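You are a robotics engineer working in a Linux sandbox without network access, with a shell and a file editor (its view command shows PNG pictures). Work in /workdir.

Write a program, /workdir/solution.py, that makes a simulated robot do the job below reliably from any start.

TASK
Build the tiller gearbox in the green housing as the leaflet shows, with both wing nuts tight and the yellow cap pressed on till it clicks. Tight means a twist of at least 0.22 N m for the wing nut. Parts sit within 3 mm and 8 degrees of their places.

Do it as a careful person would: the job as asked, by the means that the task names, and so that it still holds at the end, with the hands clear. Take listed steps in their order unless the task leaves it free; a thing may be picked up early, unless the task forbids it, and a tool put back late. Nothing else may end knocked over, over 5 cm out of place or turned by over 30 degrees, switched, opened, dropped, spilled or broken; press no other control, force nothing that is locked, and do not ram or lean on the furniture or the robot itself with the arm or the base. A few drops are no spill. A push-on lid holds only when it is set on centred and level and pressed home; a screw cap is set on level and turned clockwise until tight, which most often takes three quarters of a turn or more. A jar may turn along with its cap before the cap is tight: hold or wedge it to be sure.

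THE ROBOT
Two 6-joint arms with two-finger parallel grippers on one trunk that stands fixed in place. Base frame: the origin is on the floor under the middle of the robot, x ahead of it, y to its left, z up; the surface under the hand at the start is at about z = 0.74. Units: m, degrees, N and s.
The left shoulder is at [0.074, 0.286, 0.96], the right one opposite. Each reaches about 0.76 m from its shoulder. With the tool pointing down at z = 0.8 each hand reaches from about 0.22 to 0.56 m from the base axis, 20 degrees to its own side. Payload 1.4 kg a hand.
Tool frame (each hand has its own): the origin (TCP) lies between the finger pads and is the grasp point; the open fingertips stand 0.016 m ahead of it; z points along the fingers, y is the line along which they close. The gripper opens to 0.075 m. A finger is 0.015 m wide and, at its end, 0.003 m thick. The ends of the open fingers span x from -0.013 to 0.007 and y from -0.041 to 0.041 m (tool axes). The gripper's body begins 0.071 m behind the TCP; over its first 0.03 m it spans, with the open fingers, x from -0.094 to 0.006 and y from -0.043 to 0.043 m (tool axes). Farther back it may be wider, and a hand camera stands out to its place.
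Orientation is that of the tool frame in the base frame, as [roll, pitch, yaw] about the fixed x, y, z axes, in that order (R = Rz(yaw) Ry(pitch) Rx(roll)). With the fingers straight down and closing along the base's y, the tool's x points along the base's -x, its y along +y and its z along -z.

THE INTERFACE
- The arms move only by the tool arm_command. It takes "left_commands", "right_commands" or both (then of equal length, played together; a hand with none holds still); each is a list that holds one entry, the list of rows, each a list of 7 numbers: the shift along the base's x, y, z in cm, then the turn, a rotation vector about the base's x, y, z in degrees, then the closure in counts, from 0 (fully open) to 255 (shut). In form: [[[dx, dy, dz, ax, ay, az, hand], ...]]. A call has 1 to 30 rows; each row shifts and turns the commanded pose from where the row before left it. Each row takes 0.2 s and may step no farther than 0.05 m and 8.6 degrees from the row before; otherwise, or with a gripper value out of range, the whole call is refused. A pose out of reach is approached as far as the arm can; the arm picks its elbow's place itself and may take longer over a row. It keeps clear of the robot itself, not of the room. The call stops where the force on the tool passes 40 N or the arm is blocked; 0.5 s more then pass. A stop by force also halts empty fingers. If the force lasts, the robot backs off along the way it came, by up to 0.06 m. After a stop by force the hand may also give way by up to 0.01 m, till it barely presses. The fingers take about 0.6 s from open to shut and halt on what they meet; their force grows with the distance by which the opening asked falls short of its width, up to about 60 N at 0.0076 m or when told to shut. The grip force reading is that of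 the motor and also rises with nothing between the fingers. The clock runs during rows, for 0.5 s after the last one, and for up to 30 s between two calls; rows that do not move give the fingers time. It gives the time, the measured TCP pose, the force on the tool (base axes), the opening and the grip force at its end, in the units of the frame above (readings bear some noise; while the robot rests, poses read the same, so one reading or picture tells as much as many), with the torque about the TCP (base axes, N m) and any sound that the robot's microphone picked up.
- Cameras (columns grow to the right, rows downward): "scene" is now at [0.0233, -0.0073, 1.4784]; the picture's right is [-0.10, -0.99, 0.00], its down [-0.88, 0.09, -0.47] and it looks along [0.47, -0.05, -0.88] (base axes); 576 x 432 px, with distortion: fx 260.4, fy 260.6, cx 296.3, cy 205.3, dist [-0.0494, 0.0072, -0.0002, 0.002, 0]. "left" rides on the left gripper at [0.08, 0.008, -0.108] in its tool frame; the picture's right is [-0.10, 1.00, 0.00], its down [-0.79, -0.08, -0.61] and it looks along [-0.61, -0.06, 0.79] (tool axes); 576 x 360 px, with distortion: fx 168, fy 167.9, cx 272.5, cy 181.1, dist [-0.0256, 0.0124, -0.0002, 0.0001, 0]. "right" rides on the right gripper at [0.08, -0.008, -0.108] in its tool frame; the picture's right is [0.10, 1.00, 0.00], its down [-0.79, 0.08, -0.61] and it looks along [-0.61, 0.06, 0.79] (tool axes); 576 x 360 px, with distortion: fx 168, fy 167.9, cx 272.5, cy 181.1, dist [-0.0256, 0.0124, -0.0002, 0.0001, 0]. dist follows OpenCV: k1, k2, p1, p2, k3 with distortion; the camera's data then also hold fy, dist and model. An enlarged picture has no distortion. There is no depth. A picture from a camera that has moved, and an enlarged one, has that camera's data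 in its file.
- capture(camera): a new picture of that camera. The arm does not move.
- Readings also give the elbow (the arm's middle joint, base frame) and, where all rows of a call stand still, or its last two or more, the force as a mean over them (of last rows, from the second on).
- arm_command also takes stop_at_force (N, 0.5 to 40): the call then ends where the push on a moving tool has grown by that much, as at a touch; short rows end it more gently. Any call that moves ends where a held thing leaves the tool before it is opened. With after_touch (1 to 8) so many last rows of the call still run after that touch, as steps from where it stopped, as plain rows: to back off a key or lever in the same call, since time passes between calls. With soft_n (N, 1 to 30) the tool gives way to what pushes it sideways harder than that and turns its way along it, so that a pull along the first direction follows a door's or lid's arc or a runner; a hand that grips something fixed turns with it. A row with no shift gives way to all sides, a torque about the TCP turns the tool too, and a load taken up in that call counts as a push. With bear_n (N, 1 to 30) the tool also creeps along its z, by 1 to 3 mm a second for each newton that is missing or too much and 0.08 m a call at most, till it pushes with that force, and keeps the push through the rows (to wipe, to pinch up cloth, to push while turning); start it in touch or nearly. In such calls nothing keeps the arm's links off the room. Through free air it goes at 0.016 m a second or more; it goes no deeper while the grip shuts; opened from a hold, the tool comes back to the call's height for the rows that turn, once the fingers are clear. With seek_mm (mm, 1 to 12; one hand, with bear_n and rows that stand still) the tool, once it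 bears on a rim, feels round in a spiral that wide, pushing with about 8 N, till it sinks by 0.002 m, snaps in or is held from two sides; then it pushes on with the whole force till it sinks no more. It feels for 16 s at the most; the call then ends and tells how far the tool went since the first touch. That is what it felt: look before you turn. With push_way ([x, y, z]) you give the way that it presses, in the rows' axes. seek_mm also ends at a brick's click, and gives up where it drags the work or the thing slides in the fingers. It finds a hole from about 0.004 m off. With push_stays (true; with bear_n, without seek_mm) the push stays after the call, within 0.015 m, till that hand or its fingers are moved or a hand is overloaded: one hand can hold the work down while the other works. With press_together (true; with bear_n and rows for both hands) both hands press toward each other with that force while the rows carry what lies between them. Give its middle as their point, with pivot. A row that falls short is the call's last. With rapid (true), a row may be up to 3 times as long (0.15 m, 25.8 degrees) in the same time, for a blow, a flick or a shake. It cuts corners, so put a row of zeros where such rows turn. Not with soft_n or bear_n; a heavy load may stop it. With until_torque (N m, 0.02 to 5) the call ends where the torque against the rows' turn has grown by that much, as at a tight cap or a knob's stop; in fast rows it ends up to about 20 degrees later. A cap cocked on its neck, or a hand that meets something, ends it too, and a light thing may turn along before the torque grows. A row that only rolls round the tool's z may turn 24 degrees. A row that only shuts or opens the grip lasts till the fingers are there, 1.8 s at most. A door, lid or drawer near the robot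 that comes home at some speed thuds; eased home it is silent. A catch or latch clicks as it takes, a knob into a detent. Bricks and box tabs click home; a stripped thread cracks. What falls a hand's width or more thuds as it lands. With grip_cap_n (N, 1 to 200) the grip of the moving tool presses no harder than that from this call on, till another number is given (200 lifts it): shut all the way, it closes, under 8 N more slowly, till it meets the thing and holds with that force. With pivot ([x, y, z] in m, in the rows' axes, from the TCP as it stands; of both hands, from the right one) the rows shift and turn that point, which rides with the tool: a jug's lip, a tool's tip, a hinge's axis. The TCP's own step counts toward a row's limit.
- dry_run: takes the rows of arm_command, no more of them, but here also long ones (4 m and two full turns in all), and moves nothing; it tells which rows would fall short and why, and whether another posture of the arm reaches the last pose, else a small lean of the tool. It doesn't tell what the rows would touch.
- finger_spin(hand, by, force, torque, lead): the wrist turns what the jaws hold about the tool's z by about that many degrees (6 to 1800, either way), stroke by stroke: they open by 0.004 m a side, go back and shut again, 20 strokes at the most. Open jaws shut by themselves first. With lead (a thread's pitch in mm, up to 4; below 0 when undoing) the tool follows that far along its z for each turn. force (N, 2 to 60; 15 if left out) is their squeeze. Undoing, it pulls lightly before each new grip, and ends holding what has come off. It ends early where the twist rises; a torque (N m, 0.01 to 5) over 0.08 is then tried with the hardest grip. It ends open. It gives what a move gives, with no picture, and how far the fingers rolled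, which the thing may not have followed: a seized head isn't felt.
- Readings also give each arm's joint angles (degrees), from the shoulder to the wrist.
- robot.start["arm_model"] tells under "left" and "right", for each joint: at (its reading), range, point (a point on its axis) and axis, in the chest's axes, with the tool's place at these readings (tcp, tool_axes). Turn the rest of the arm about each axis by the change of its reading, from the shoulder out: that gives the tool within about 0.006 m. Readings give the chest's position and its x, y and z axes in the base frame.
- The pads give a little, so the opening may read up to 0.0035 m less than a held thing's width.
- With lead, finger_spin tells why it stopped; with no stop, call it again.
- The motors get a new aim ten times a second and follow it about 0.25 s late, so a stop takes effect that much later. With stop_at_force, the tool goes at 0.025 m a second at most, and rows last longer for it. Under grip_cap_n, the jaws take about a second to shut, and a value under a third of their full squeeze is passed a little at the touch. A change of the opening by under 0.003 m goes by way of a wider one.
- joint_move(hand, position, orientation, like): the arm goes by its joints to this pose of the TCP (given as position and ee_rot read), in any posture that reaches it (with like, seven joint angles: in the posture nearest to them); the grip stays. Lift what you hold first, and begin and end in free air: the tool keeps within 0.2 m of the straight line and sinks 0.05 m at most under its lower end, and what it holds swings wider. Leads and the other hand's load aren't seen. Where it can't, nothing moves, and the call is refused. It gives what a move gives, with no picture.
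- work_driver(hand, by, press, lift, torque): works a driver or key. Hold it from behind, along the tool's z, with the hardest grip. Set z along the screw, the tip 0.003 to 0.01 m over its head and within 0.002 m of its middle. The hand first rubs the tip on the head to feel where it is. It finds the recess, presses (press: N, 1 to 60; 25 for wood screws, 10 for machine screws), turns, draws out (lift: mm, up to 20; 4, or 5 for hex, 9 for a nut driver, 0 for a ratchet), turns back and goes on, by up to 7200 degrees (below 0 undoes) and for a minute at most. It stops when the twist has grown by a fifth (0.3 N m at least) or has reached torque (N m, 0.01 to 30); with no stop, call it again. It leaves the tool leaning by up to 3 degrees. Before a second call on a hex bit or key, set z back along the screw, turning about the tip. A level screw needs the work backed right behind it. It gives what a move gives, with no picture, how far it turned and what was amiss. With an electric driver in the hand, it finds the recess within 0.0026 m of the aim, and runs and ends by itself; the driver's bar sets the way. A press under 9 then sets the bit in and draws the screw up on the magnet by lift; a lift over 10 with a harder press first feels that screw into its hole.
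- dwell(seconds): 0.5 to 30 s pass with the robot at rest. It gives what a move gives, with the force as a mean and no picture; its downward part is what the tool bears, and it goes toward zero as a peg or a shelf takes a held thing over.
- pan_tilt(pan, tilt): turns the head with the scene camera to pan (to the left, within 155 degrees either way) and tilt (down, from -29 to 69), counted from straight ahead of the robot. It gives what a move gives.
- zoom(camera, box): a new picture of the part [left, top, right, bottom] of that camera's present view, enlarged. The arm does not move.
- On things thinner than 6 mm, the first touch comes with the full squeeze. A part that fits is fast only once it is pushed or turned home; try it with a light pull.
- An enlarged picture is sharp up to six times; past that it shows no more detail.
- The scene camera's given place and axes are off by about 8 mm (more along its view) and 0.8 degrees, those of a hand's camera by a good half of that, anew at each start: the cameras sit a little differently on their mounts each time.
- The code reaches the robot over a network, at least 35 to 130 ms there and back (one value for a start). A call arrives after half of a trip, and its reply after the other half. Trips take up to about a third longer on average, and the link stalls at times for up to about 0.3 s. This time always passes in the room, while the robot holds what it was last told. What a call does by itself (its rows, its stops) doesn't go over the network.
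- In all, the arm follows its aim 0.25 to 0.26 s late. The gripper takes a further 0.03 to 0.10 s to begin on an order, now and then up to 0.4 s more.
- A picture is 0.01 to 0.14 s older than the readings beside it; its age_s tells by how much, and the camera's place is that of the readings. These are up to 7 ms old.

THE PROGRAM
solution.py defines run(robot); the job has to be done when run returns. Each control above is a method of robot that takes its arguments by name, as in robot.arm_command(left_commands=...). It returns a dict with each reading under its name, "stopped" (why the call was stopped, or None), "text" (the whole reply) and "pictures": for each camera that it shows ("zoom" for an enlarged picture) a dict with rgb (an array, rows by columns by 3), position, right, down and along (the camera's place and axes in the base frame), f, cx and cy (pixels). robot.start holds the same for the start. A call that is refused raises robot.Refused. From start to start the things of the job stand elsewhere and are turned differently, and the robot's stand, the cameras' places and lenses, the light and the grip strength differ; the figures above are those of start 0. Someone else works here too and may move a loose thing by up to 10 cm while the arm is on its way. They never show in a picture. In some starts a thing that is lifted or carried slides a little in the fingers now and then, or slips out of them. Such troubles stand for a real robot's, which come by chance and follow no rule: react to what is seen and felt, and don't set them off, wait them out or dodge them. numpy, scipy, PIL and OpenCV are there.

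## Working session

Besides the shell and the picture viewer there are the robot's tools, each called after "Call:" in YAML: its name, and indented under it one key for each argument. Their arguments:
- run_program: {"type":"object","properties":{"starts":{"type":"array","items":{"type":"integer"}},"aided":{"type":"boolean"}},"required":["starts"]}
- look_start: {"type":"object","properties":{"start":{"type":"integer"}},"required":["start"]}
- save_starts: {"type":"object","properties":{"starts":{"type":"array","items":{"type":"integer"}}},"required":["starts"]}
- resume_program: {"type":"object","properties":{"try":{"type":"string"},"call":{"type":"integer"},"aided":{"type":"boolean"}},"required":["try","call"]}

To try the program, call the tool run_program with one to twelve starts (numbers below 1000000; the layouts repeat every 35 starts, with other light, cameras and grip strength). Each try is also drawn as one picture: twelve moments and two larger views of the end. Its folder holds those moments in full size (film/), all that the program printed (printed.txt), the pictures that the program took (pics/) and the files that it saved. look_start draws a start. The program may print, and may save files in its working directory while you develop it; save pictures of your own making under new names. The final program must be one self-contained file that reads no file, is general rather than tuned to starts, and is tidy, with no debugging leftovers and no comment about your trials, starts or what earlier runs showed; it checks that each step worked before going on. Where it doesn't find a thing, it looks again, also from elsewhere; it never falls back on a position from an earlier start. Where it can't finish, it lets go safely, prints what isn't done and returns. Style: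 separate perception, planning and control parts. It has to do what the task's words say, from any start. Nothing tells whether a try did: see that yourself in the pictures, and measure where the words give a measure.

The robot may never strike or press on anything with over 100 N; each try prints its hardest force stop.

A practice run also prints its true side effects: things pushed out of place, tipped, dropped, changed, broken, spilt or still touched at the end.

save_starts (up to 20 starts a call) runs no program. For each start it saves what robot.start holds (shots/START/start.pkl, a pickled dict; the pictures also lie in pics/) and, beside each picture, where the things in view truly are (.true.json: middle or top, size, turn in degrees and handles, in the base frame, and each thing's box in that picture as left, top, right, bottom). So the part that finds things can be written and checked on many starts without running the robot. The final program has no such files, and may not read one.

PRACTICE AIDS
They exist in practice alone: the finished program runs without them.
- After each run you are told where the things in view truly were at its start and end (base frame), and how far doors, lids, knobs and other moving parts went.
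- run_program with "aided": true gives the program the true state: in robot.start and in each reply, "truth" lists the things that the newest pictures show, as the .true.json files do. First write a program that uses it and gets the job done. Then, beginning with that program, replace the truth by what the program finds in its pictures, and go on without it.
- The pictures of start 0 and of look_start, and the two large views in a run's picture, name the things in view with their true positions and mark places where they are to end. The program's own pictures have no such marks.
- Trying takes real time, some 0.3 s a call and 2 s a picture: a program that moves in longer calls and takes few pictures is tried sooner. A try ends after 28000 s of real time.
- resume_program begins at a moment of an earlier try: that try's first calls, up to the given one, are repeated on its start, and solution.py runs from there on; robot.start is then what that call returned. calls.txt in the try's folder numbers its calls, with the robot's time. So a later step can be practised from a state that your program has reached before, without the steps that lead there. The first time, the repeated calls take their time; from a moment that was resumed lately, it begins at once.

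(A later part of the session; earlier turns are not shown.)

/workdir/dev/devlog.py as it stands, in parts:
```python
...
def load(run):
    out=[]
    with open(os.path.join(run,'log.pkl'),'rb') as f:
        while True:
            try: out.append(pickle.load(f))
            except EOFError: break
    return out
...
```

```bash
cd /workdir && cat src/f_kinematics.py src/g_planner.py src/h_arm.py
```

```text
# ======================================================================================
# Planning: the arm's joints
# ======================================================================================

def turns(axis, radians):
    """Rotation matrices about one axis for an array of angles."""
    K = np.cross(np.eye(3), axis)
    a = np.asarray(radians)[..., None, None]
    return np.eye(3) + np.sin(a) * K + (1 - np.cos(a)) * K @ K


def signed_angle(axis, a, b):
    """The angle in radians about an axis that brings a nearest to b."""
    return np.arctan2(np.cross(a, b) @ axis, (a * b).sum(-1) - (a @ axis) * (b @ axis))


def undone(R, v):
    return np.einsum("...ji,...j->...i", R, v)


class Kinematics:
    """One arm: a turning base, three parallel hinges, and two wrist joints whose axes cross."""

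    JOINTS = [0, 1, 3, 4, 5, 6]

    def __init__(self, model, chest):
        self.at = np.radians(model["at"])[self.JOINTS]
        self.range = np.radians(model["range"])[self.JOINTS]
        self.points = np.array(model["point"])[self.JOINTS] + chest
        self.axes = np.array([unit(model["axis"][k]) for k in self.JOINTS])
        u, _, vt = np.linalg.svd(np.array(model["tool_axes"]).T)
        self.tool = pose(np.array(model["tcp"]) + chest, u @ vt)
        self.base = self.points[0]
        self.wrist = self.points[5] + self.axes[5] * ((self.points[4] - self.points[5]) @ self.axes[5])

    def forward(self, q):
        """The tool's pose for each set of joint angles."""
        q = np.asarray(q)
        T = self.tool
        for k in range(5, -1, -1):
            step = np.zeros(q.shape[:-1] + (4, 4))
            step[..., :3, :3] = turns(self.axes[k], q[..., k] - self.at[k])
            step[..., :3, 3], step[..., 3, 3] = self.points[k] - step[..., :3, :3] @ self.points[k], 1
            T = step @ T
        return T

    def jacobian(self, q, point):
        """How a point that rides with the tool shifts and turns with each joint."""
        T = self.forward(q)
        return np.array([difference(moved @ inv(T) @ pose(point), pose(point))
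                         for moved in self.forward(q + 1e-4 * np.eye(6))]).T / 1e-4

    def inverse(self, T):
        """Joint angles for each pose, with the elbow up; NaN where the arm is too short."""
        T, hinge = np.asarray(T), self.axes[1]
        R = T[..., :3, :3] @ self.tool[:3, :3].T
        wrist = T[..., :3, 3] + R @ (self.wrist - self.tool[:3, 3]) - self.base
        first = signed_angle(self.axes[0], self.wrist - self.base, wrist)
        base_turn = turns(self.axes[0], first)
        wrist, R = undone(base_turn, wrist) + self.base, np.swapaxes(base_turn, -1, -2) @ R
        forward = np.sign(self.axes[5] @ self.tool[:3, 2]) * self.axes[5]
        pitch = signed_angle(hinge, forward, R @ forward)
        pitch_turn = turns(hinge, pitch)
        R = np.swapaxes(pitch_turn, -1, -2) @ R
        fifth = signed_angle(self.axes[4], forward, R @ forward)
        sixth = signed_angle(self.axes[5], self.axes[4], undone(turns(self.axes[4], fifth), R @ self.axes[4]))
        span = wrist - pitch_turn @ (self.wrist - self.points[3]) - self.points[1]
        upper, fore = self.points[2] - self.points[1], self.points[3] - self.points[2]
        bent = signed_angle(hinge, upper, fore)
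        cosine = ((span ** 2).sum(-1) - upper @ upper - fore @ fore) / (2 * np.linalg.norm(upper) * np.linalg.norm(fore))
        elbow = np.sign(bent) * np.arccos(np.where(np.abs(cosine) <= 1, cosine, np.nan)) - bent
        shoulder = signed_angle(hinge, upper + turns(hinge, elbow) @ fore, span)
        q = np.stack([first, shoulder, elbow, pitch - shoulder - elbow, fifth, sixth], -1) + self.at
        middle = self.range.mean(1)
        return middle + wrap(q - middle, 2 * np.pi)

    def slack(self, q):
        """How many degrees the tightest joint is from its end; 2 mm of spare reach count as a degree."""
        upper, fore = self.points[2] - self.points[1], self.points[3] - self.points[2]
        span = np.linalg.norm(upper + turns(self.axes[1], q[..., 2] - self.at[2]) @ fore, axis=-1)
        spare = (np.linalg.norm(upper) + np.linalg.norm(fore) - span) / (2 * MM)
        joints = np.degrees(np.minimum(q - self.range[:, 0], self.range[:, 1] - q).min(-1))
        return np.nan_to_num(np.minimum(joints, spare), nan=-90)


# ======================================================================================
# Planning: grips and ways
# ======================================================================================

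SPINS, PITCHES = np.arange(0, 360, 15.0), np.arange(-180, 180, 5.0)
BACK_OFF, LIFT, SPARE = 0.035, 0.03, 3.5 * MM


@functools.lru_cache(None)
def probes(opening_mm):
    return Gripper(opening_mm * MM).probes()


def hand_room(tools, opening, things, enough=0.012):
    """How far the hand stays from things at each pose."""
    points, room = probes(round(opening / MM))
    return clearance(spread(tools, points), things, room, enough)


@functools.lru_cache(None)
def own_costs(kind, hold):
    """For each pitch, the cost of a hold; infinite where the fingers would strike the part itself."""
    grips = np.array([hold.grip((hold.spins or (90,))[0], pitch) for pitch in PITCHES])
    room = kind.shape.distance(spread(grips, probes(round(hold.width / MM + 3))[0])).min(-1)
    return np.where(room > 0.6 * MM, hold.cost, np.inf)


class Transfer:
    """One way to move a part: the arm, the hold, the grip in the part's frame and the part's pose at the end."""

    def __init__(self, arm, hold, grip, goal, cost):
        self.arm, self.hold, self.grip, self.goal, self.cost = arm, hold, grip, goal, cost


class Planner:
    """Chooses grips and ways that the arms can reach and that keep clear of all on the bench."""

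    def __init__(self, bench, arms):
        self.bench, self.arms = bench, arms

    def others(self, part):
        return [thing for thing in self.bench.things if thing is not part]

    @staticmethod
    def reach_costs(arm, *poses):
        slack = np.min([arm.kinematics.slack(arm.solve(T)) for T in poses], axis=0)
        return np.where(slack > 4, (np.maximum(20 - slack, 0) / 11) ** 2, np.inf)

    def rate(self, part, T, hold, spins, rise, drop=0.0, wanted=True):
        """The cost of each arm, spin and pitch for holding a part at the pose T and rising with it."""
        grips = np.array([hold.grip(0, pitch) for pitch in PITCHES])
        about_hold = np.array([pose(hold.at) @ spun(spin) @ pose(-hold.at) for spin in spins])
        tools = T @ about_hold[:, None] @ grips
        lean = np.degrees(np.arccos(np.clip(-tools[..., 2, 2], -1, 1)))
        chosen = (lean < 66) & np.isfinite(own_costs(part.kind, hold)) & wanted
        tools, costs = tools[chosen], np.full((len(self.arms), *lean.shape), np.inf)
        rated = np.array([self.reach_costs(arm, tools, backed(tools, BACK_OFF), raised(tools, rise)) for arm in self.arms])
        reached = np.isfinite(rated).any(0)
        tools = raised(tools[reached], drop)
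        room = np.min([hand_room(poses, hold.width + 2 * SPARE, self.others(part), 0.008)
                       for poses in (tools, backed(tools, BACK_OFF), raised(tools, rise))], axis=0) / MM
        rated[:, reached] += np.where(room > 0.4, 3 / (room.clip(0) + 1), np.inf)
        costs[:, chosen] = rated + (lean[chosen] / 28) ** 2
        return costs

    def pick_spins(self, T, hold):
        """The spins worth trying; the first keeps the fingers level on a leaning part."""
        return np.array(hold.spins, float) if hold.spins else SPINS + (heading(T[2, :2]) if abs(T[2, 2]) < 0.99 else 0)

    def transfer(self, part, T, goals, rise, drop=0.0, any_spin=False, sweep=None):
        """The cheapest way to take a part at T to one of some goals, or None.

        With any_spin the part may end turned about its axis. `sweep` rates whole strokes from the single poses.
        """
        best = None
        for hold in HOLDS[part.kind]:
            if best and best.cost < 3 + hold.cost and hold.cost:
                break
            spins = self.pick_spins(T, hold)
            picks = self.rate(part, T, hold, spins, LIFT) + own_costs(part.kind, hold)
            for goal in goals if np.isfinite(picks).any() else ():
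                if any_spin:
                    places = self.rate(part, goal, hold, SPINS, rise, drop, np.isfinite(picks).any((0, 1)))
                    totals = picks[:, :, None] + (sweep(places) if sweep else places)[:, None]
                else:
                    totals = (picks + self.rate(part, goal, hold, spins, rise, drop, np.isfinite(picks).any(0)))[:, :, None]
                arm, first, last, pitch = np.unravel_index(totals.argmin(), totals.shape)
                if totals.min() < (best.cost if best else np.inf):
                    end = goal @ spun(SPINS[last] - spins[first]) if any_spin else goal
                    best = Transfer(self.arms[arm], hold, hold.grip(spins[first], PITCHES[pitch]), end, totals.min())
        return best

    def to_seat(self, part, T, seat):
        goal = self.bench.housing.T @ seat.T
        return self.transfer(part, T, [goal @ spun(spin) for spin in seat.spins or (0,)], seat.travel + 0.012, seat.drop,
                             seat.spins is None, stroke_costs if seat.kind is NUT else None)

    def opening(self, part, tool, hold):
        """The widest useful opening with which the fingers get round a hold."""
        for spare in (9 * MM, 7 * MM, 5 * MM):
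            wide, narrow = (hand_room(tool, hold.width + 2 * s, self.others(part), 0.003) for s in (spare, SPARE))
            if wide > narrow - 0.3 * MM:
                return hold.width + 2 * spare
        return hold.width + 2 * SPARE

    def lifted(self, arm, T, z):
        """Joint angles for the pose T brought up to a height, and drawn toward the shoulder if need be."""
        T = raised(T, max(z - T[2, 3], 0))
        inward = unit((arm.kinematics.base - T[:3, 3]) * [1, 1, 0])
        options = arm.solve(np.array([shifted(T, inward * d) for d in np.arange(0, 0.15, 0.01)]))
        return options[np.argmax(np.minimum(arm.kinematics.slack(options), 5))]

    def route(self, arm, goal, opening, part=None, held=None):
        """Poses that lead the tool to a goal: up, across by the joints, and down. `held` is the part's pose in the hand."""
        start = arm.T
        things = self.others(part) if held is not None else self.bench.things
        best = None
        for z in min(start[2, 3], goal[2, 3]) + np.arange(0, 0.26, 0.02):
            ends = np.array([self.lifted(arm, T, z) for T in (start, goal)])
            if np.isnan(ends).any():
                continue
            rows = 1 + int(max(np.degrees(np.abs(ends[1] - ends[0])).max() / 6, gap(*arm.true_pose(ends))[0] / 0.03))
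            across = arm.true_pose(np.linspace(*ends, 3 * rows + 1))
            room = hand_room(across, opening, things, 0.016).min()
            if held is not None:
                room = min(room, clearance(spread(across @ held, part.kind.skin), things, enough=0.016).min())
            if best is None or room > best[0] + MM:
                best = room, across
            if room > 0.015:
                break
        if best is None or best[0] < 0.002:
            raise Trouble("there is no clear way")
        return [*best[1][::3], goal]


def stroke_costs(costs, degrees=180):
    """From the cost of each spin, the cost of a clockwise stroke that starts there."""
    return np.max([np.roll(costs, k, axis=1) for k in range(-1, degrees // 15 + 2)], axis=0)


# ======================================================================================
# Control: cameras and arms
# ======================================================================================

class Trouble(Exception):
    """A step did not go as planned; the message says how."""


class Camera:
    """Takes enlarged pictures of places in the room."""

    def __init__(self, robot, name, picture):
        self.robot, self.name = robot, name
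        self.f, self.centre = picture["f"], np.array([picture["cx"], picture["cy"]])
        self.size = np.array(picture["rgb"].shape[1::-1], float)

    def zoom(self, camera_pose, point, half_width):
        """A picture round a point, at least half_width wide to each side of it."""
        p = apply(inv(camera_pose), point)
        half = np.clip(self.f * half_width / max(p[2], 0.03), self.size[0] / 13, self.size[0] / 3) * self.size / self.size[0]
        slope = p[:2] / max(p[2], 0.03)
        middle = np.clip(slope * (1 - 0.03 * min(slope @ slope, 2)) * self.f + self.centre, half, self.size - half)
        box = np.r_[middle - half, middle + half].tolist()
        return self.robot.zoom(camera=self.name, box=box)["pictures"]["zoom"]


class Head:
    """The scene camera, held in one direction."""

    def __init__(self, robot):
        robot.pan_tilt(pan=0, tilt=62)
        picture = robot.capture(camera="scene")["pictures"]["scene"]
        self.camera, self.pose = Camera(robot, "scene", picture), stated_pose(picture)

    def look(self, point, half_width):
        return View(self.camera.zoom(self.pose, point, half_width), self.pose)

    def level(self, T):
        """Correct the camera's pose so that a thing seen at T stands level on the table; returns its pose then."""
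        seen = inv(self.pose) @ T
        self.pose = turned_about(self.pose, self.pose[:3, 3], swing(T[:3, 2], UP))
        along = self.pose[:3, 2]
        self.pose = shifted(self.pose, along * (TABLE_Z - (self.pose @ seen)[2, 3]) / along[2])
        return self.pose @ seen


class Arm:
    """One arm. Poses given to it are true ones: it learns from pictures how far its joints are from their readings."""

    ROW_SHIFT, ROW_TURN = 0.04, 8.0
    DOUBT = np.r_[np.radians([1, 1, 1.5, 2, 2, 2]), freedom((9, 9, 3), (0.25, 0.25, 0.8))]
    STICKING, FADING = np.radians([0.3, 0.6, -1.1, 0.5, 0.4, 0.4]), (1.4, -1.25, 1.1, -0.9, 0.6, -0.3, 0)
    PLAY = np.radians([0.15, 0.15, 0.2, 0.35, 0.35, 0.5])

    def __init__(self, robot, side):
        start = robot.start
        self.robot, self.side = robot, side
        self.kinematics = Kinematics(start["arm_model"][side], start["chest position"])
        self.camera = Camera(robot, side, start["pictures"][side])
        self.errors, self.doubt, self.play = np.zeros(12), np.diag(self.DOUBT ** 2), np.zeros(6)
        self.closure, self.sag = 0, np.zeros(6)
        self.note(start)
        self.aim = self.read
        self.stated_mount = inv(self.read) @ stated_pose(start["pictures"][side])
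        self.mount = self.stated_mount

    def note(self, reply):
        rotation = Rotation.from_euler("xyz", reply[self.side + "_ee_rot"], degrees=True).as_matrix()
        self.read = pose(reply[self.side + "_position"], rotation)
        self.joints = np.radians(reply[self.side + "_joint angles"])[Kinematics.JOINTS]
        self.opening = reply[self.side + "_gripper_width"]
        self.force = np.array(reply[self.side + "_ft_force"])
        self.torque = np.array(reply[self.side + "_ft_torque"])

    @property
    def offsets(self):
        return self.errors[:6] + self.play

    @property
    def frame(self):
        """Where the robot's base frame lies in the frame of the survey."""
        return stepped(np.eye(4), self.errors[6:])

    def true_pose(self, q):
        return self.frame @ self.kinematics.forward(q + self.offsets)

    @property
    def T(self):
        """Where the tool truly is."""
        return self.true_pose(self.joints) @ inv(self.kinematics.forward(self.joints)) @ self.read

    def solve(self, T):
        """The joint readings at which the tool truly has each pose."""
        return self.kinematics.inverse(inv(self.frame) @ T) - self.offsets

    def aim_for(self, T, shake=0.0):
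        """The commanded pose that brings the tool to a true pose; shake adds a share of the joints' sticking."""
        q = self.solve(T) + self.sag + shake * self.STICKING
        if np.isnan(q).any():
            raise Trouble("a pose is out of reach")
        return self.kinematics.forward(q)

    def miss(self, T, point):
        """How far a point of the tool is from where the pose T puts it."""
        return apply(T, point) - apply(self.T, point)

    # ---------------------------------------------------------------- pictures

    def look(self, point, half_width):
        picture = self.camera.zoom(self.T @ self.mount, point, half_width)
        self.read = stated_pose(picture) @ inv(self.stated_mount)
        view = View(picture, self.T @ self.mount)
        view.blockers = [(Gripper(self.opening), self.T)]
        return view

    def calibrate(self):
        """Find how the camera sits on the hand, from the open fingers."""
        self.note(self.robot.dwell(seconds=0.5))
        picture = self.camera.zoom(self.mount, np.zeros(3), 0.07)
        self.mount = self.stated_mount = inv(self.read) @ stated_pose(picture)
        view, fingers = View(picture, self.mount), Gripper(self.opening)
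        fit = locate(view, fingers, [shifted(np.eye(4), self.mount[:3, 2] * d * MM) for d in (-6, 0, 6)], 0.012,
                     freedom(5, 0.4), keep=4)
        if fit.score > 0.45:
            self.mount = inv(fit.T) @ self.stated_mount
        return fit.score > 0.45

    def reconcile(self, expected, seen, doubt):
        """Share the gap between a thing's expected and seen pose out between the arm and the thing.

        The arm's share goes to its lasting errors (joint offsets and base frame) and to the play of the moment.
        `doubt` is how unsure the expected pose was. Returns the motion that corrects all that was just seen.
        """
        before, point = self.T, seen[:3, 3]
        by_joints = self.kinematics.jacobian(self.joints + self.offsets, apply(inv(self.frame), point))
        by_frame = np.eye(6)
        by_frame[:3, 3:] = np.cross(np.eye(3), point).T
        J, play = np.c_[by_joints, by_frame], by_joints * self.PLAY ** 2
        trust = np.linalg.inv(J @ self.doubt @ J.T + play @ by_joints.T + np.diag(doubt ** 2))
        pull = trust @ (difference(expected, seen) + by_joints @ self.play)
        self.errors, self.play = self.errors + self.doubt @ J.T @ pull, play.T @ pull
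        self.doubt = self.doubt - self.doubt @ J.T @ trust @ J @ self.doubt + np.diag((0.03 * self.DOUBT) ** 2)
        return self.T @ inv(before)

    # ---------------------------------------------------------------- motion

    def send(self, steps, **options):
        """Play a row for each commanded pose; a number among them is a row that sets the fingers to that opening."""
        for first in range(0, len(steps), 30):
            rows = []
            for step in steps[first:first + 30]:
                if np.ndim(step) == 0:
                    self.closure, step = closure_for(step), self.aim
                change = difference(step, self.aim)
                rows.append([*(change[:3] * 100).tolist(), *np.degrees(change[3:]).tolist(), self.closure])
                self.aim = step
            reply = self.robot.arm_command(**{self.side + "_commands": [rows]}, **options)
            self.note(reply)
            short = "out of reach" in reply["text"]
            if reply["stopped"] or short or "bear_n" in options:
                self.aim = self.read
            if short:
                raise Trouble("the arm fell short of a pose")
            if reply["stopped"]:
                break
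        return reply

    def rows_through(self, path, pace=1.0, start=None):
        """Commanded poses, a row apart, on straight lines through true poses."""
        aims, last = [], self.aim if start is None else start
        for target in map(self.aim_for, path):
            shift, angle = gap(target, last)
            n = max(1, int(np.ceil(max(shift / self.ROW_SHIFT, angle / self.ROW_TURN) / pace)))
            aims += [blend(last, target, (k + 1) / n) for k in range(n)]
            last = target
        return aims

    def follow(self, steps, **options):
        """Play rows that nothing should stop."""
        reply = self.send(steps, **options)
        if reply["stopped"]:
            raise Trouble("the arm was stopped: " + str(reply["stopped"]))

    def move(self, path, pace=1.0):
        """Go through true poses in free air."""
        self.follow(self.rows_through(path, pace))

    def learn(self, T, share):
        """Take a share of what is missing to the pose T for the joints' sag."""
        self.sag += share * np.nan_to_num(self.solve(T) - self.solve(self.T)).clip(-0.04, 0.04)

    def settle(self, path, point, within, pace=0.25):
        """Move, and end with a fading shake that frees the joints from their friction, until a point is in place."""
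        for _ in range(3):
            self.follow(self.rows_through(path, pace) + [self.aim_for(path[-1], shake) for shake in self.FADING])
            path = path[-1:]
            self.learn(path[0], 0.75)
            LOG("settle", (self.miss(path[0], point) / MM).round(1))
            if np.linalg.norm(self.miss(path[0], point) * [1, 1, 0.5]) < within:
                break

    def lower(self, T, point, until=0.0, most_lag=4 * MM):
        """Go straight down to `until` above the pose T, or till something bears the tool; returns the height left."""
        left = level = -self.miss(T, point)[2]
        while left - level < most_lag and left > until:
            self.follow([self.aim_for(raised(T, level - 7 * MM * min(k / 4, 1)), shake)
                         for k, shake in enumerate((1.0, -1.0, 1.0, -0.8, 0.4, 0), 1)])
            level, left = level - 7 * MM, -self.miss(T, point)[2]
            if left - level < 2 * MM:
                self.learn(raised(T, left), 0.3)
            LOG("lower", "left %.1f level %.1f" % (left / MM, level / MM), (self.miss(T, point)[:2] / MM).round(1), self.force)
        return left


def closure_for(opening):
    return int(np.clip(round(255 * (1 - opening / (FULL_OPENING * MM))), 0, 255))
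```

```bash
cd /workdir && cat src/i_handling.py dev/stub_main.py dev/harness.py dev/truthbench.py dev/ed.py dev/brief.py dev/vis.py
```

```text
# ======================================================================================
# Control: handling one part
# ======================================================================================

class Lost(Trouble):
    """A part is not where it was thought to be."""


# Where to try a part that is held up: mm aside, the direction from the camera's line of sight, degrees of turn.
TAPS = [(0, 0, 0), (0, 0, 0), (1.3, 0, 0), (1.3, 180, 0), (1.2, 90, 0.6), (1.2, 270, -0.6), (2.3, 0, 0), (2.3, 180, 0),
        (1.2, 90, -0.6), (1.2, 270, 0.6), (2.2, 50, 0), (2.2, 230, 0), (2.2, 130, 0), (2.2, 310, 0)]


class Hand:
    """An arm at work on the bench, steered by its camera."""

    def __init__(self, arm, bench, planner):
        self.arm, self.bench, self.planner = arm, bench, planner
        self.part = self.held = self.hold = None
        self.aligned = False

    # ---------------------------------------------------------------- looking

    def fix(self, around=None):
        """Look at the housing and take from it where the tool truly is."""
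        arm, housing = self.arm, self.bench.housing
        view = arm.look(housing.middle if around is None else around, 0.125 if self.aligned else 0.2)
        view.blockers += [(part.shape, part.T) for part in self.bench.loose if part is not self.part]
        view.blockers += [(self.part.shape, arm.T @ self.held)] if self.part else []
        shape, sigma = self.bench.assembly(), freedom(20, 8)
        fit = refine([view], shape, housing.T, sigma, (8, 5, 3, 2)) if self.aligned else Fit(housing.T)
        if fit.score < 0.55:
            guesses = [raised(turned_about(housing.T, housing.middle, turn(UP, a)), z)
                       for a in (-5, -2.5, 0, 2.5, 5) for z in (-0.02, 0, 0.02)]
            rough = locate(view, shape, guesses, 0.06, sigma, keep=5)
            fit = max(fit, refine([view], shape, rough.T, sigma, (10, 6, 4, 3, 2)), key=lambda f: f.score)
        LOG("fix", "%.2f" % fit.score, fit.count, (difference(fit.T, housing.T) * [1e3, 1e3, 1e3, 57, 57, 57]).round(1))
        if fit.score < 0.4:
            raise Trouble("the hand's camera does not find the housing")
        arm.reconcile(housing.T, fit.T, freedom(0.02, 0.01))
        self.aligned = True
        view.pose, view.blockers = arm.T @ arm.mount, [(Gripper(arm.opening), arm.T)]
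        return view

    def find(self, part, within, sigma):
        """Search the hand camera's picture for a part near its known pose."""
        view = self.arm.look(part.middle, max(part.shape.reach + within, 0.03) * 1.5)
        fit = follow_part(self.bench.furnish(view, [part]), part.kind, part.T, within, sigma)
        if part.kind.period < 90:
            fit.T = fit.T @ spun(spin_between(fit.T, part.T))
        LOG("find", part.kind.name, "%.2f" % fit.score, fit.count, (difference(fit.T, part.T) * [1e3, 1e3, 1e3, 57, 57, 57]).round(1))
        return fit

    def sight(self, part, within):
        """Look at a loose part and bring its pose and the arm's into agreement."""
        lean = 1.5 if min(part.tilt, 180 - part.tilt) < 6 else 8
        fit = self.find(part, within, freedom(8, (lean, lean, 10)))
        if fit.score < 0.4:
            raise Lost("the " + part.kind.name + " is not where it was seen")
        centre = pose(part.shape.middle)
        part.T = self.arm.reconcile(part.T @ centre, fit.T @ centre, freedom((3, 3, 2), (2 * lean, 2 * lean, 30))) @ fit.T

    def inspect(self):
        """Measure how the part sits in the fingers."""
        arm, part = self.arm, self.part
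        view = arm.look(apply(arm.T @ self.held, part.shape.middle), part.shape.reach * 1.5 + 0.006)
        view.pose, view.blockers = arm.mount, [(Gripper(self.hold.width), np.eye(4))]
        fit = follow_part(view, part.kind, self.held, 0.006, freedom((3, 1, 3), (2, 6, 6)))
        LOG("held", part.kind.name, "%.2f" % fit.score, fit.count, (difference(fit.T, self.held) * [1e3, 1e3, 1e3, 57, 57, 57]).round(1))
        if fit.score < 0.35:
            raise Lost("the " + part.kind.name + " is not in the fingers")
        self.held = fit.T if part.kind.period else fit.T @ spun(spin_between(fit.T, self.held))

    # ---------------------------------------------------------------- moving

    def travel(self, goal, opening=None):
        """Go to a pose by a clear way, with the fingers at an opening if they are empty."""
        arm = self.arm
        path = self.planner.route(arm, goal, max(opening or 0, arm.opening), self.part, self.held)
        arm.closure = arm.closure if opening is None else closure_for(opening)
        arm.move(path + [goal])

    def align(self):
        """Learn the arm's errors from looks at the housing in several postures."""
        middle, base = self.bench.housing.middle, self.arm.kinematics.base
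        for yaw, pitch in ((45, 0), (0, 25), (-45, 10)):
            R = tool_rotation(heading(middle - base) + yaw * np.sign(base[1]), pitch)
            goal = pose(middle + 0.17 * UP + R[:, 0] * [0.03, 0.03, 0] - R[:, 2] * [0.13, 0.13, 0], R)
            self.travel(self.arm.true_pose(self.planner.lifted(self.arm, goal, 0)))
            self.fix()

    def park(self):
        side = np.sign(self.arm.kinematics.base[1])
        self.travel(pose((0.1, side * 0.5, 1.0), tool_rotation(side * 70)))

    def pick(self, part, transfer):
        """Take a part and lift it clear of what it stood on."""
        arm, hold, grip = self.arm, transfer.hold, transfer.grip
        opening = self.planner.opening(part, part.T @ grip, hold)
        self.travel(backed(part.T @ grip, BACK_OFF), opening)
        self.sight(part, 0.02)
        if np.linalg.norm(arm.miss(backed(part.T @ grip, BACK_OFF), hold.pad)) > 7 * MM:
            arm.move([backed(part.T @ grip, BACK_OFF - 0.008)], 0.3)
            self.sight(part, 0.005)
        arm.settle([backed(part.T @ grip, d) for d in (0.022, 0)], hold.pad, 1.3 * MM)
        held = inv(arm.T) @ part.T
        arm.follow([0])
        LOG("gripped %.1f of %.1f" % (arm.opening / MM, hold.width / MM))
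        if not -4 * MM < arm.opening - hold.width < 2 * MM:
            arm.follow([opening] + arm.rows_through([backed(part.T @ grip, BACK_OFF)], 0.3))
            raise Lost("the fingers missed the " + part.kind.name)
        self.part, self.hold = part, hold
        self.held = shifted(held, [0, -apply(held, hold.at)[1], 0])
        up = raised(arm.T, LIFT)
        for _ in range(2):
            arm.move([up], 0.2)
            arm.learn(up, 0.6)
            if arm.miss(up, hold.pad)[2] < 6 * MM:
                break
        self.inspect()

    def release(self):
        """Open the fingers and draw them back."""
        arm, here = self.arm, self.arm.T
        self.part.T, opening = here @ self.held, self.hold.width + 2 * SPARE
        self.part = self.held = self.hold = None
        arm.sag = np.zeros(6)
        eased = arm.rows_through([here], 0.3)
        arm.follow(eased + [opening] + arm.rows_through([backed(here, BACK_OFF)] * 2, 0.25, eased[-1]))

    def mesh(self, seat, goal):
        """The goal with the held gear turned so that its teeth fall between those of the gear before it."""
        if seat.kind not in (DOUBLE, OUTPUT):
            return goal
        before = next(part for part in self.bench.parts if part.kind is (PINION if seat.kind is DOUBLE else DOUBLE))
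        (shape, there), here = ((PINION.shape, 12), 30) if seat.kind is DOUBLE else ((DOUBLE_TOP, 14), 32)
        view = self.bench.furnish(self.arm.look(before.middle, 0.05), [before, self.part])
        view.blockers.append((self.part.shape, self.arm.T @ self.held))
        fits = [refine([view], shape, before.T @ spun(a), freedom((1.5, 1.5, 1), (2, 2, 6)), (4, 3, 2))
                for a in np.arange(6) * 60 / there]
        fit = max(fits, key=lambda f: f.score)
        line = self.bench.housing.T
        wanted = 180 + 180 / here + spin_between(fit.T, line) * there / here
        LOG("mesh", [round(f.score, 2) for f in fits], fit.count, "phase %.1f" % wrap(-spin_between(fit.T, line), 360 / there))
        return goal @ spun(wrap(wanted + spin_between(goal, line), 360 / here))

    def bring(self, seat, goal):
        """Bring the held part over its seat; returns the goal, turned as the part needs it."""
        arm = self.arm
        self.travel(raised(goal, seat.travel + 0.011) @ inv(self.held))
        self.fix()
        self.inspect()
        return self.mesh(seat, goal)

    def feel_in(self, seat, goal, until):
        """Lower the held part to `until` above its goal. Where it is held up, lift it and try a little aside."""
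        arm, level, taps = self.arm, seat.travel, 0
        toward = heading(apply(arm.T @ self.held, [0, 0, 0]) - apply(arm.T, arm.mount[:3, 3]))
        for _ in range(16):
            reach, angle, spin = TAPS[taps % len(TAPS)]
            if seat.kind in (DOUBLE, OUTPUT) and level < 0.013:
                reach, spin = 0, wrap(taps * 0.382, 1) * seat.kind.period
            elif not seat.spins:
                spin = 0
            tool = shifted(goal, turn(UP, toward + angle) @ [reach * MM, 0, 0]) @ spun(spin) @ inv(self.held)
            arm.settle([raised(tool, level + 3.5 * MM)], self.held[:3, 3], 0.9 * MM)
            if taps == 0 or taps == 1:
                self.fix()
            left = arm.lower(tool, self.held[:3, 3], min(until, 0.8 * MM))
            if left < until:
                return
            level, taps = left, 1 if left < level - 4 * MM and taps else taps + 1
            LOG("held up at %.1f" % (left / MM))
        raise Trouble("the " + seat.name + " does not go in")

    def check(self, part, seat, goal):
        """See whether a part that was let go sits on its seat."""
        view = self.bench.furnish(self.fix(apply(goal, part.shape.middle)), [part])
        fit = fit_part([view], part.kind, goal, freedom((0.7, 0.7, 4), (2, 2, 6)), spans=(6, 4, 3, 2))
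        off = difference(fit.T, goal)
        LOG("check %.2f" % fit.score, fit.count, (off * [1e3, 1e3, 1e3, 57, 57, 57]).round(1))
        if fit.score < 0.4 or np.linalg.norm(off[:2]) > 2.5 * MM or off[2] > 2 * MM or angle_between(fit.T[:3, 2], UP) > 6:
            raise Trouble("the " + seat.name + " is not on its seat")
        part.T, part.seat = fit.T, seat

    def insert(self, seat, goal):
        """Set the held part on its seat and let go of it."""
        part, goal = self.part, self.bring(seat, goal)
        self.feel_in(seat, goal, seat.drop)
        self.release()
        self.check(part, seat, goal)
import sys
sys.path.insert(0,'/workdir/dev')
import harness as h
from harness import g,LOG
globals().update({k:v for k,v in g.items() if not k.startswith('__')})
import truthbench
def setup(robot):
    arms=[Arm(robot,s) for s in ('left','right')]
    for a in arms:
        s=1 if a.side=='left' else -1
        goal=pose((0.1,s*0.5,1.0),tool_rotation(s*70))
        q0,q1=a.joints,a.solve(goal); n=int(np.abs(np.degrees(q1-q0)).max()/6)+1
        a.move(list(a.kinematics.forward(np.linspace(q0,q1,n+1)[1:])))
        LOG(a.side,a.calibrate(),(a.mount-a.stated_mount)[:3,3]/MM)
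    head=Head(robot)
    truth=robot.capture(camera='scene')['truth']
    v=head.look([0.43,-0.03,0.77],0.25)
    f=locate(v,HOUSING,[pose((0.43,-0.03,0.74),turn(UP,-90))],0.15,freedom(10,2),normal=UP)
    H=head.level(refine([head.look(f.T[:3,3]+[0,0,0.02],0.15)],HOUSING,f.T,freedom(10,2)).T)
    V=[head.look([0.45,0.28,0.75],0.36),head.look([0.45,-0.3,0.75],0.36)]
    b=Bench(H); FLAT=b.FLAT
    B=locate(V[1],BOARD,[H@pose((0.286,-0.015,0))],0.1,FLAT,normal=UP)
    R=locate(V[0],RACK,[H@pose((-0.3,-0.12,0))],0.1,FLAT,normal=UP)
    b.fixed+=[Thing(BOARD,B.T),Thing(RACK,R.T),Thing(ROBOT,pose((0,0,TABLE_Z)))]
    b.fixed.append(Thing(LEAFLET,H@pose((0,0.22,0))@pose(rotation=turn([1,0,0],62))@pose((0,0.148,0))))
    cover=[t for t in truth if t['name']=='gear cover'][0]; c=truthbench.part_from_truth(g,cover)
    offset=(locate(V[0],c.shape,[c.T],0.03,FLAT,normal=UP).T-c.T)[:3,3]*[1,1,0]
    b.parts=[p for p in (truthbench.part_from_truth(g,t,offset) for t in truth) if p]
    LOG('housing',H[:3,3],heading(H[:3,0]),'offset',offset,len(b.parts))
    planner=Planner(b,arms)
    return b,planner,{a:Hand(a,b,planner) for a in arms},head
def work(state,seats):
    b,planner,hands,head=state
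    for seat in seats:
        plans=[(planner.to_seat(p,p.T,seat),p) for p in b.loose if p.kind is seat.kind]
        t,part=min([x for x in plans if x[0]],key=lambda x:x[0].cost)
        LOG('PLAN',seat.name,t.arm.side,'cost %.1f'%t.cost,part.middle,'pick z',(part.T@t.grip)[:3,2],'place x',(t.goal@t.grip)[:3,0])
        hand=hands[t.arm]
        for o in hands.values():
            if o is not hand and o.arm.T[0,3]>0.15: o.park()
        if not hand.aligned: hand.align()
        hand.pick(part,t); hand.insert(seat,t.goal)
        h.checkpoint(state,seat.name)
def run(robot):
    robot=h.begin(robot)
    def go():
        state=setup(robot); h.checkpoint(state); work(state,SEATS[:10])
    h.guarded(go)
"""Development harness: module from src, logging, overlays, checkpoints."""
import sys,types,pickle,os,time,io,traceback,numpy as np,cv2
sys.path.insert(0,'/workdir/dev')
import vis
from devlog import Logged
gen=types.ModuleType('gen'); sys.modules['gen']=gen; g=gen.__dict__
vis.use(g)
np.set_printoptions(precision=3,suppress=True,linewidth=200)
R=[None]; T0=time.time(); out=[None]
def LOG(*a):
    if out[0] is None: print(*a); return
    print(f'{R[0].n:4d} {time.time()-T0:4.0f}s',*a,file=out[0],flush=True)
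g['LOG']=LOG
pending={}
_refine=g['refine']
def refine(views,shape,T,*a,**k):
    f=_refine(views,shape,T,*a,**k)
    v=views[0]
    if out[0] is not None and v.size[0]>=570 and len(views)==1:
        key=(id(v),id(shape))
        if key not in pending or pending[key][2].score<=f.score: pending[key]=(v,shape,f,v.pose.copy(),list(v.blockers),k.get('but'))
    return f
g['refine']=refine
def flush():
    byview={}
    for v,shape,f,P,B,but in pending.values(): byview.setdefault(id(v),[]).append((v,shape,f,P,B))
    for items in byview.values():
        v=items[0][0]
        if not hasattr(v,'tag') or v.tag[1]=='scene': continue
        keep=v.pose,v.blockers; v.pose,v.blockers=items[0][3],items[0][4]
        items=sorted(items,key=lambda i:-i[2].score)[:2]
        im=vis.overlay(v,[(s,f.T) for _,s,f,_,_ in items]); v.pose,v.blockers=keep
        cv2.putText(im,f'{v.tag[0]} '+' '.join(f'{f.score:.2f}' for _,_,f,_,_ in items),(3,14),0,0.5,(255,255,0),1,cv2.LINE_AA)
        vis.save(f'dbg/{v.tag[0]:04d}.jpg',im)
    pending.clear()
_look=g['Arm'].look
def look(self,*a,**k):
    flush(); v=_look(self,*a,**k); v.tag=(R[0].n,self.side); return v
g['Arm'].look=look
def named():
    d={}
    for n,o in g.items():
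        if isinstance(o,(g['Shape'],g['Kind'])): d[n]=o
        if isinstance(o,g['Kind']): d[n+'.shape']=o.shape
    for k,s in enumerate(g['SEATS']): d[f'seat{k}']=s
    for kind,hs in g['HOLDS'].items():
        for k,h in enumerate(hs): d[f'hold{kind.name}{k}']=h
    return d
def checkpoint(state,label=''):
    ids={id(o):n for n,o in named().items()}; ids[id(R[0])]='robot'
    class P(pickle.Pickler):
        def persistent_id(s,o): return ids.get(id(o))
    with open(f'ck_{R[0].n}.pkl','wb') as f: P(f).dump(state)
    LOG('CHECKPOINT',R[0].n,label)
def restore(fn):
    d=named(); d['robot']=R[0]
    class U(pickle.Unpickler):
        def persistent_load(s,i): return d[i]
    with open(fn,'rb') as f: return U(f).load()
def begin(robot,first=0):
    R[0]=Logged(robot); R[0].n=first; out[0]=open('out.txt','w'); os.makedirs('dbg',exist_ok=True); return R[0]
def guarded(fn):
    try: fn()
    except Exception:
        LOG(traceback.format_exc()); print(traceback.format_exc()[-600:])
    flush()
"""Bench from saved truth (development only)."""
import json,glob,pickle,numpy as np
NAMES={'flanged bush':'bush','dowel pin':'dowel','red housing gasket':'gasket','gear cover':'cover','yellow blanking cap':'cap'}
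def part_from_truth(g,t,offset=0):
    kinds={k.name:k for k in g['HOLDS']}; k=kinds.get(NAMES.get(t['name'],t['name']))
    if k is None: return None
    R=g['turn'](g['UP'],t['yaw'])@g['turn']([0,1,0],t.get('tilt') or 0)
    return g['Thing'](k.shape,g['pose'](np.array(t['centre'])+offset-R@k.shape.middle,R),k)
def sub(fn,a,b,n=1):
    fn='/workdir/'+fn; s=open(fn).read(); assert a in s,(fn,a); open(fn,'w').write(s.replace(a,b,n))
def between(fn,a,b,new):
    """replace from the start of a up to (not including) b; b=None: to the end"""
    fn='/workdir/'+fn; s=open(fn).read(); i=s.index(a); j=len(s) if b is None else s.index(b,i+1); open(fn,'w').write(s[:i]+new+s[j:])
"""brief.py RUN [first last] : compact log"""
import sys,re,glob
run=sorted(glob.glob(f'/workdir/runs/{sys.argv[1]}*'))[0]; a,b=(map(int,sys.argv[2:4]) if len(sys.argv)>3 else (0,10**9))
last=None; o=''
for l in open(run+'/out.txt'):
    m=re.match(r'\s*(\d+)\s+(\d+)s (.*)',l)
    if not m: o+='\n'+l.rstrip()[:150]; continue
    n=int(m[1]); t=re.sub(r'\s+',' ',m[3]).replace('[ ','[').replace(' ]',']').replace('-0. ','0 ').replace('-0.]','0]').replace('. ',' ')
    if not a<=n<=b or t.startswith('CHECK'): continue
    if t.startswith('lower'):
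        w=t.split(); t=f'v{w[2]}/{w[4]}'+re.search(r'\[.*?\]',t)[0]; o+=' '+t; continue
    if t.startswith('settle'): o+=' ~'+t[7:]; continue
    o+=f'\n{n} '+(f'{m[2]}s ' if t.startswith('PLAN') else '')+t
print(o)
import sys,glob,numpy as np,cv2,json
sys.path.insert(0,'/workdir/dev'); sys.path.insert(0,'/workdir/tools')
from devlog import load,pic
np.set_printoptions(precision=3,suppress=True,linewidth=200)
def source(pattern='/workdir/src/*.py'):
    return ''.join(open(f).read() for f in sorted(glob.glob(pattern)))
def use(g,pattern='/workdir/src/*.py'):
    for f in sorted(glob.glob(pattern)): exec(compile(open(f).read(),f,'exec'),g)
def rectify(p,z,x0,x1,y0,y1,res):
    """top view: rows = -x, cols = -y"""
    X,Y=np.meshgrid(np.arange(x1,x0,-res),np.arange(y1,y0,-res),indexing='ij')
    d=np.dstack([X,Y,np.full_like(X,z)])-p['position']
    w=d@p['along']; u=d@p['right']/w*p['f']+p['cx']; v=d@p['down']/w*p['f']+p['cy']
    return cv2.remap(p['rgb'],u.astype('f'),v.astype('f'),cv2.INTER_CUBIC)
def save(fn,rgb): cv2.imwrite(fn,np.ascontiguousarray(rgb[:,:,::-1]))
def grid(ims,cols,fn=None,labels=None):
    h=max(i.shape[0] for i in ims); w=max(i.shape[1] for i in ims); rows=-(-len(ims)//cols)
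    M=np.zeros((rows*h,cols*w,3),np.uint8)
    for k,i in enumerate(ims):
        y,x=(k//cols)*h,(k%cols)*w; M[y:y+i.shape[0],x:x+i.shape[1]]=i
        if labels: cv2.putText(M,str(labels[k]),(x+3,y+13),0,0.45,(255,255,0),1,cv2.LINE_AA)
    if fn: save(fn,M)
    return M
def overlay(view,items,scale=1,crop=None):
    im=cv2.resize(view.rgb,None,fx=scale,fy=scale,interpolation=cv2.INTER_CUBIC) if scale!=1 else view.rgb.copy()
    cols=[(255,0,255),(0,255,255),(255,0,0),(0,255,0),(0,0,255),(255,255,0)]
    allp=[]
    for k,(shape,T) in enumerate(items):
        _,px,_=view.edges_of(shape,T,T); allp.append(px)
        for u,v in px: cv2.circle(im,(int(((u+.5)*scale-.5)*16),int(((v+.5)*scale-.5)*16)),10,cols[k%6],-1,cv2.LINE_AA,4)
    if crop is not None and len(allp[0]):
        c=((allp[0].min(0)+allp[0].max(0))/2*scale).astype(int); w,h=crop
        x=int(np.clip(c[0]-w//2,0,max(im.shape[1]-w,0))); y=int(np.clip(c[1]-h//2,0,max(im.shape[0]-h,0))); im=im[y:y+h,x:x+w]
    return im
```

View /workdir/start0/pics/000_scene.png

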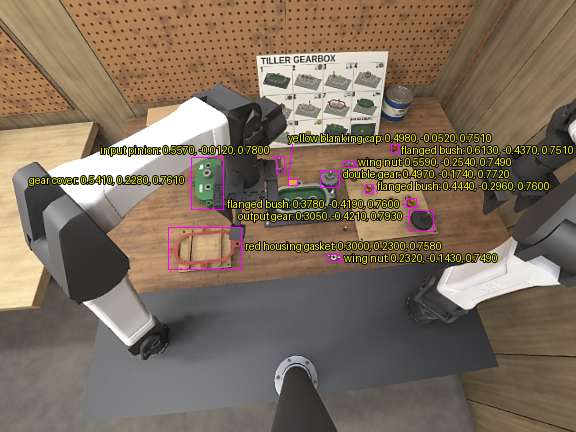

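```bash
cd /workdir && cat dev/devlog.py dev/survey_data.py dev/t1.py dev/t3.py; ls runs; ls runs/012*; python3 -c "
import json,glob
for f in glob.glob('shots/3/pics/*scene*.true.json'):
    for t in json.load(open(f)): print(t)
" | cut -c1-260
```

```text
"""Logging proxy for development runs."""
import pickle, os, time, cv2, numpy as np
class Logged:
    def __init__(s, robot):
        s._r=robot; s.Refused=robot.Refused; s.start=robot.start; s.n=0
        os.makedirs('my',exist_ok=True); s.f=open('log.pkl','wb'); s._save('start',{},robot.start)
    def _save(s,name,kw,r,dt=0):
        q=dict(r); q['pictures']={}
        for c,p in r.get('pictures',{}).items():
            fn=f'my/{s.n:04d}_{kw.get("camera",c)}.png'
            cv2.imwrite(fn,np.ascontiguousarray(p['rgb'][:,:,::-1]),[cv2.IMWRITE_PNG_COMPRESSION,1])
            q['pictures'][c]={**{k:v for k,v in p.items() if k!='rgb'},'file':fn}
        pickle.dump((s.n,name,kw,q,dt),s.f); s.f.flush()
    def __getattr__(s,name):
        fn=getattr(s._r,name)
        def call(**kw):
            t=time.time(); r=fn(**kw); s.n+=1; s._save(name,kw,r,time.time()-t); return r
        return call
def load(run):
    out=[]
    with open(os.path.join(run,'log.pkl'),'rb') as f:
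        while True:
            try: out.append(pickle.load(f))
            except EOFError: break
    return out
def pic(run,entry):
    p=dict(next(iter(entry[3]['pictures'].values())))
    p['rgb']=cv2.imread(os.path.join(run,p['file']))[:,:,::-1].copy(); return p
from vis import *
use(globals())
def survey_views(s):
    run=f'/workdir/runs/007_start{s}' if s<12 else f'/workdir/runs/008_start{s}'
    L=load(run); Z=[e for e in L if e[1]=='zoom'][-16:]
    V=[View(pic(run,e)) for e in Z]
    H=locate(V[0],HOUSING,[pose((0.43,-0.03,0.74),turn(UP,-90))],0.15,freedom(10,2),normal=UP); H=refine([V[1]],HOUSING,H.T,freedom(10,2)).T
    class h: pose=V[0].pose
    H=Head.level(h,H)
    for v in V: v.pose=h.pose
    truth={}
    for e in L:
        for t in e[3].get('truth',[]): truth[t['name'],tuple(np.round(t['centre'],2))]=t
    return V,H,list(truth.values())
NAMES={'flanged bush':'bush','dowel pin':'dowel','red housing gasket':'gasket','gear cover':'cover','yellow blanking cap':'cap'}
def make_bench(V,H):
    b=Bench(H); FLAT=b.FLAT
    B=locate(V[3],BOARD,[H@pose((0.286,-0.015,0))],0.1,FLAT,normal=UP); B=refine(V[4:],BOARD,B.T,FLAT)
    R=locate(V[2],RACK,[H@pose((-0.3,-0.12,0))],0.1,FLAT,normal=UP)
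    b.fixed+=[Thing(BOARD,B.T),Thing(RACK,R.T)]
    fits=[locate(v,LEAFLET,[H@pose((0,0.24,0),turn(UP,a))@pose(rotation=turn([1,0,0],62))@pose((0,0.148,0)) for a in range(-12,13,2)],0.25,freedom((10,10,1),(1,1,3)),normal=UP) for v in V[2:3]]
    L=max(fits,key=lambda f:f.score); L=refine(V[2:4],LEAFLET,L.T,freedom((10,10,1),(2,2,3)))
    b.fixed.append(Thing(LEAFLET,L.T,score=L.score))
    for kind,z,c in ((GASKET,0.757,(-0.3,-0.12)),(COVER,0.74,(-0.3,0.12))):
        f=locate(V[2],kind.shape,[pose(apply(H,(*c,z-0.74)),R) for R in attitudes(kind,0)],0.15,freedom((10,10,1),(1,1,5)),normal=UP)
        b.parts.append(Thing(kind.shape,f.T,kind,f.score))
    return b
def report(b,truth):
    out=[]; left=list(b.parts)
    for t in truth:
        n=NAMES.get(t['name'],t['name'])
        if 'leaf' in n or 'tin' in n or 'carton' in n: continue
        c=[p for p in left if p.kind.name==n and np.linalg.norm(p.middle-t['centre'])<0.02]
        if not c: out.append(f'MISSED {n} {t["centre"]} {t.get("tilt")}'); continue
        p=c[0]; left.remove(p); d=np.linalg.norm(p.middle-t['centre']-OFFSET[0])
        out.append(f'{n[:3]}{p.score*100:.0f}'+(f'(tilt {p.tilt:.0f}/{t.get("tilt")})' if abs(p.tilt-(t.get("tilt") or 0))>5 else '')+(f'(yaw)' if n=='cover' and abs(wrap(heading(p.T[:3,0])-t['yaw']))>5 else ''))
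    return ' '.join(out+[f'FALSE {p.kind.name} {p.middle.round(3)} {p.score:.2f} tilt {p.tilt:.0f}' for p in left])
OFFSET=[0]
from survey_data import *
import time
for s in map(int,sys.argv[1:]):
    V,H,truth=survey_views(s); t0=time.time(); b=make_bench(V,H); t1=time.time()
    b.detect(V[4:])
    print(s,f'{t1-t0:.0f}s {time.time()-t1:.0f}s leaf {b.fixed[-1].score:.2f}',report(b,truth),flush=True)
import harness as h, time
from harness import g
globals().update({k:v for k,v in g.items() if not k.startswith('__')})
import truthbench
from devlog import load
import sys,vis
class FakeRobot: pass
def bench_for(s):
    run=f'/workdir/runs/007_start{s}'; L=load(run); r=FakeRobot(); r.start=L[0][3]
    for p in r.start['pictures'].values(): p['rgb']=np.zeros((360,576,3),np.uint8)
    arms=[Arm(r,x) for x in ('left','right')]
    w=open(run+'/out.txt').read().split('\n')[2].replace('[',' ').replace(']',' ').split()
    H=pose((float(w[1]),float(w[2]),TABLE_Z),turn(UP,float(w[4]))); b=Bench(H)
    b.fixed+=[Thing(BOARD,H@pose((0.2855,-0.015,0))),Thing(RACK,H@pose((-0.3005,-0.119,0))),Thing(ROBOT,pose((0,0,TABLE_Z))),Thing(LEAFLET,H@pose((0,0.22,0))@pose(rotation=turn([1,0,0],62))@pose((0,0.148,0)))]
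    b.parts=[p for p in (truthbench.part_from_truth(g,t) for t in L[6][3]['truth']) if p]
    return b,arms
if __name__=='__main__':
  for s in map(int,sys.argv[1:]):
    b,arms=bench_for(s); pl=Planner(b,arms); o=[]; t0=time.time()
    for seat in SEATS:
        ps=[p for p in b.loose if p.kind is seat.kind]
        if not ps: continue
        plans=[(pl.to_seat(p,p.T,seat),p) for p in ps]
        t,part=min(plans,key=lambda x:x[0].cost if x[0] else 1e9)
        o.append(f'{seat.kind.name[:3]}:'+(f'{t.arm.side[0]}{t.cost:.1f}/{np.degrees(np.arccos(-(t.goal@t.grip)[2,2])):.0f}' if t else f'NONE{part.middle[:2]}t{part.tilt:.0f}'))
        part.T,part.seat=b.housing.T@seat.T,seat
    print(s,b.housing.T[:2,3],f'{time.time()-t0:.0f}s',*o,flush=True)
002_start0
003_start11
003_start15
003_start18
003_start2
003_start4
003_start5
004_start0
005_start0
006_start0
006_start13
006_start7
007_start0
007_start1
007_start10
007_start11
007_start2
007_start3
007_start4
007_start5
007_start6
007_start7
007_start8
007_start9
008_start0
009_start0
010_start0
011_start0
012_start0
013_start0
014_start0
015_start3
calls.txt
ck_11.pkl
ck_124.pkl
ck_152.pkl
ck_182.pkl
ck_208.pkl
ck_232.pkl
ck_273.pkl
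ck_304.pkl
ck_40.pkl
ck_65.pkl
ck_90.pkl
dbg
film
film.png
log.pkl
my
out.txt
pics
printed.txt
solution.py
time_s
things
```

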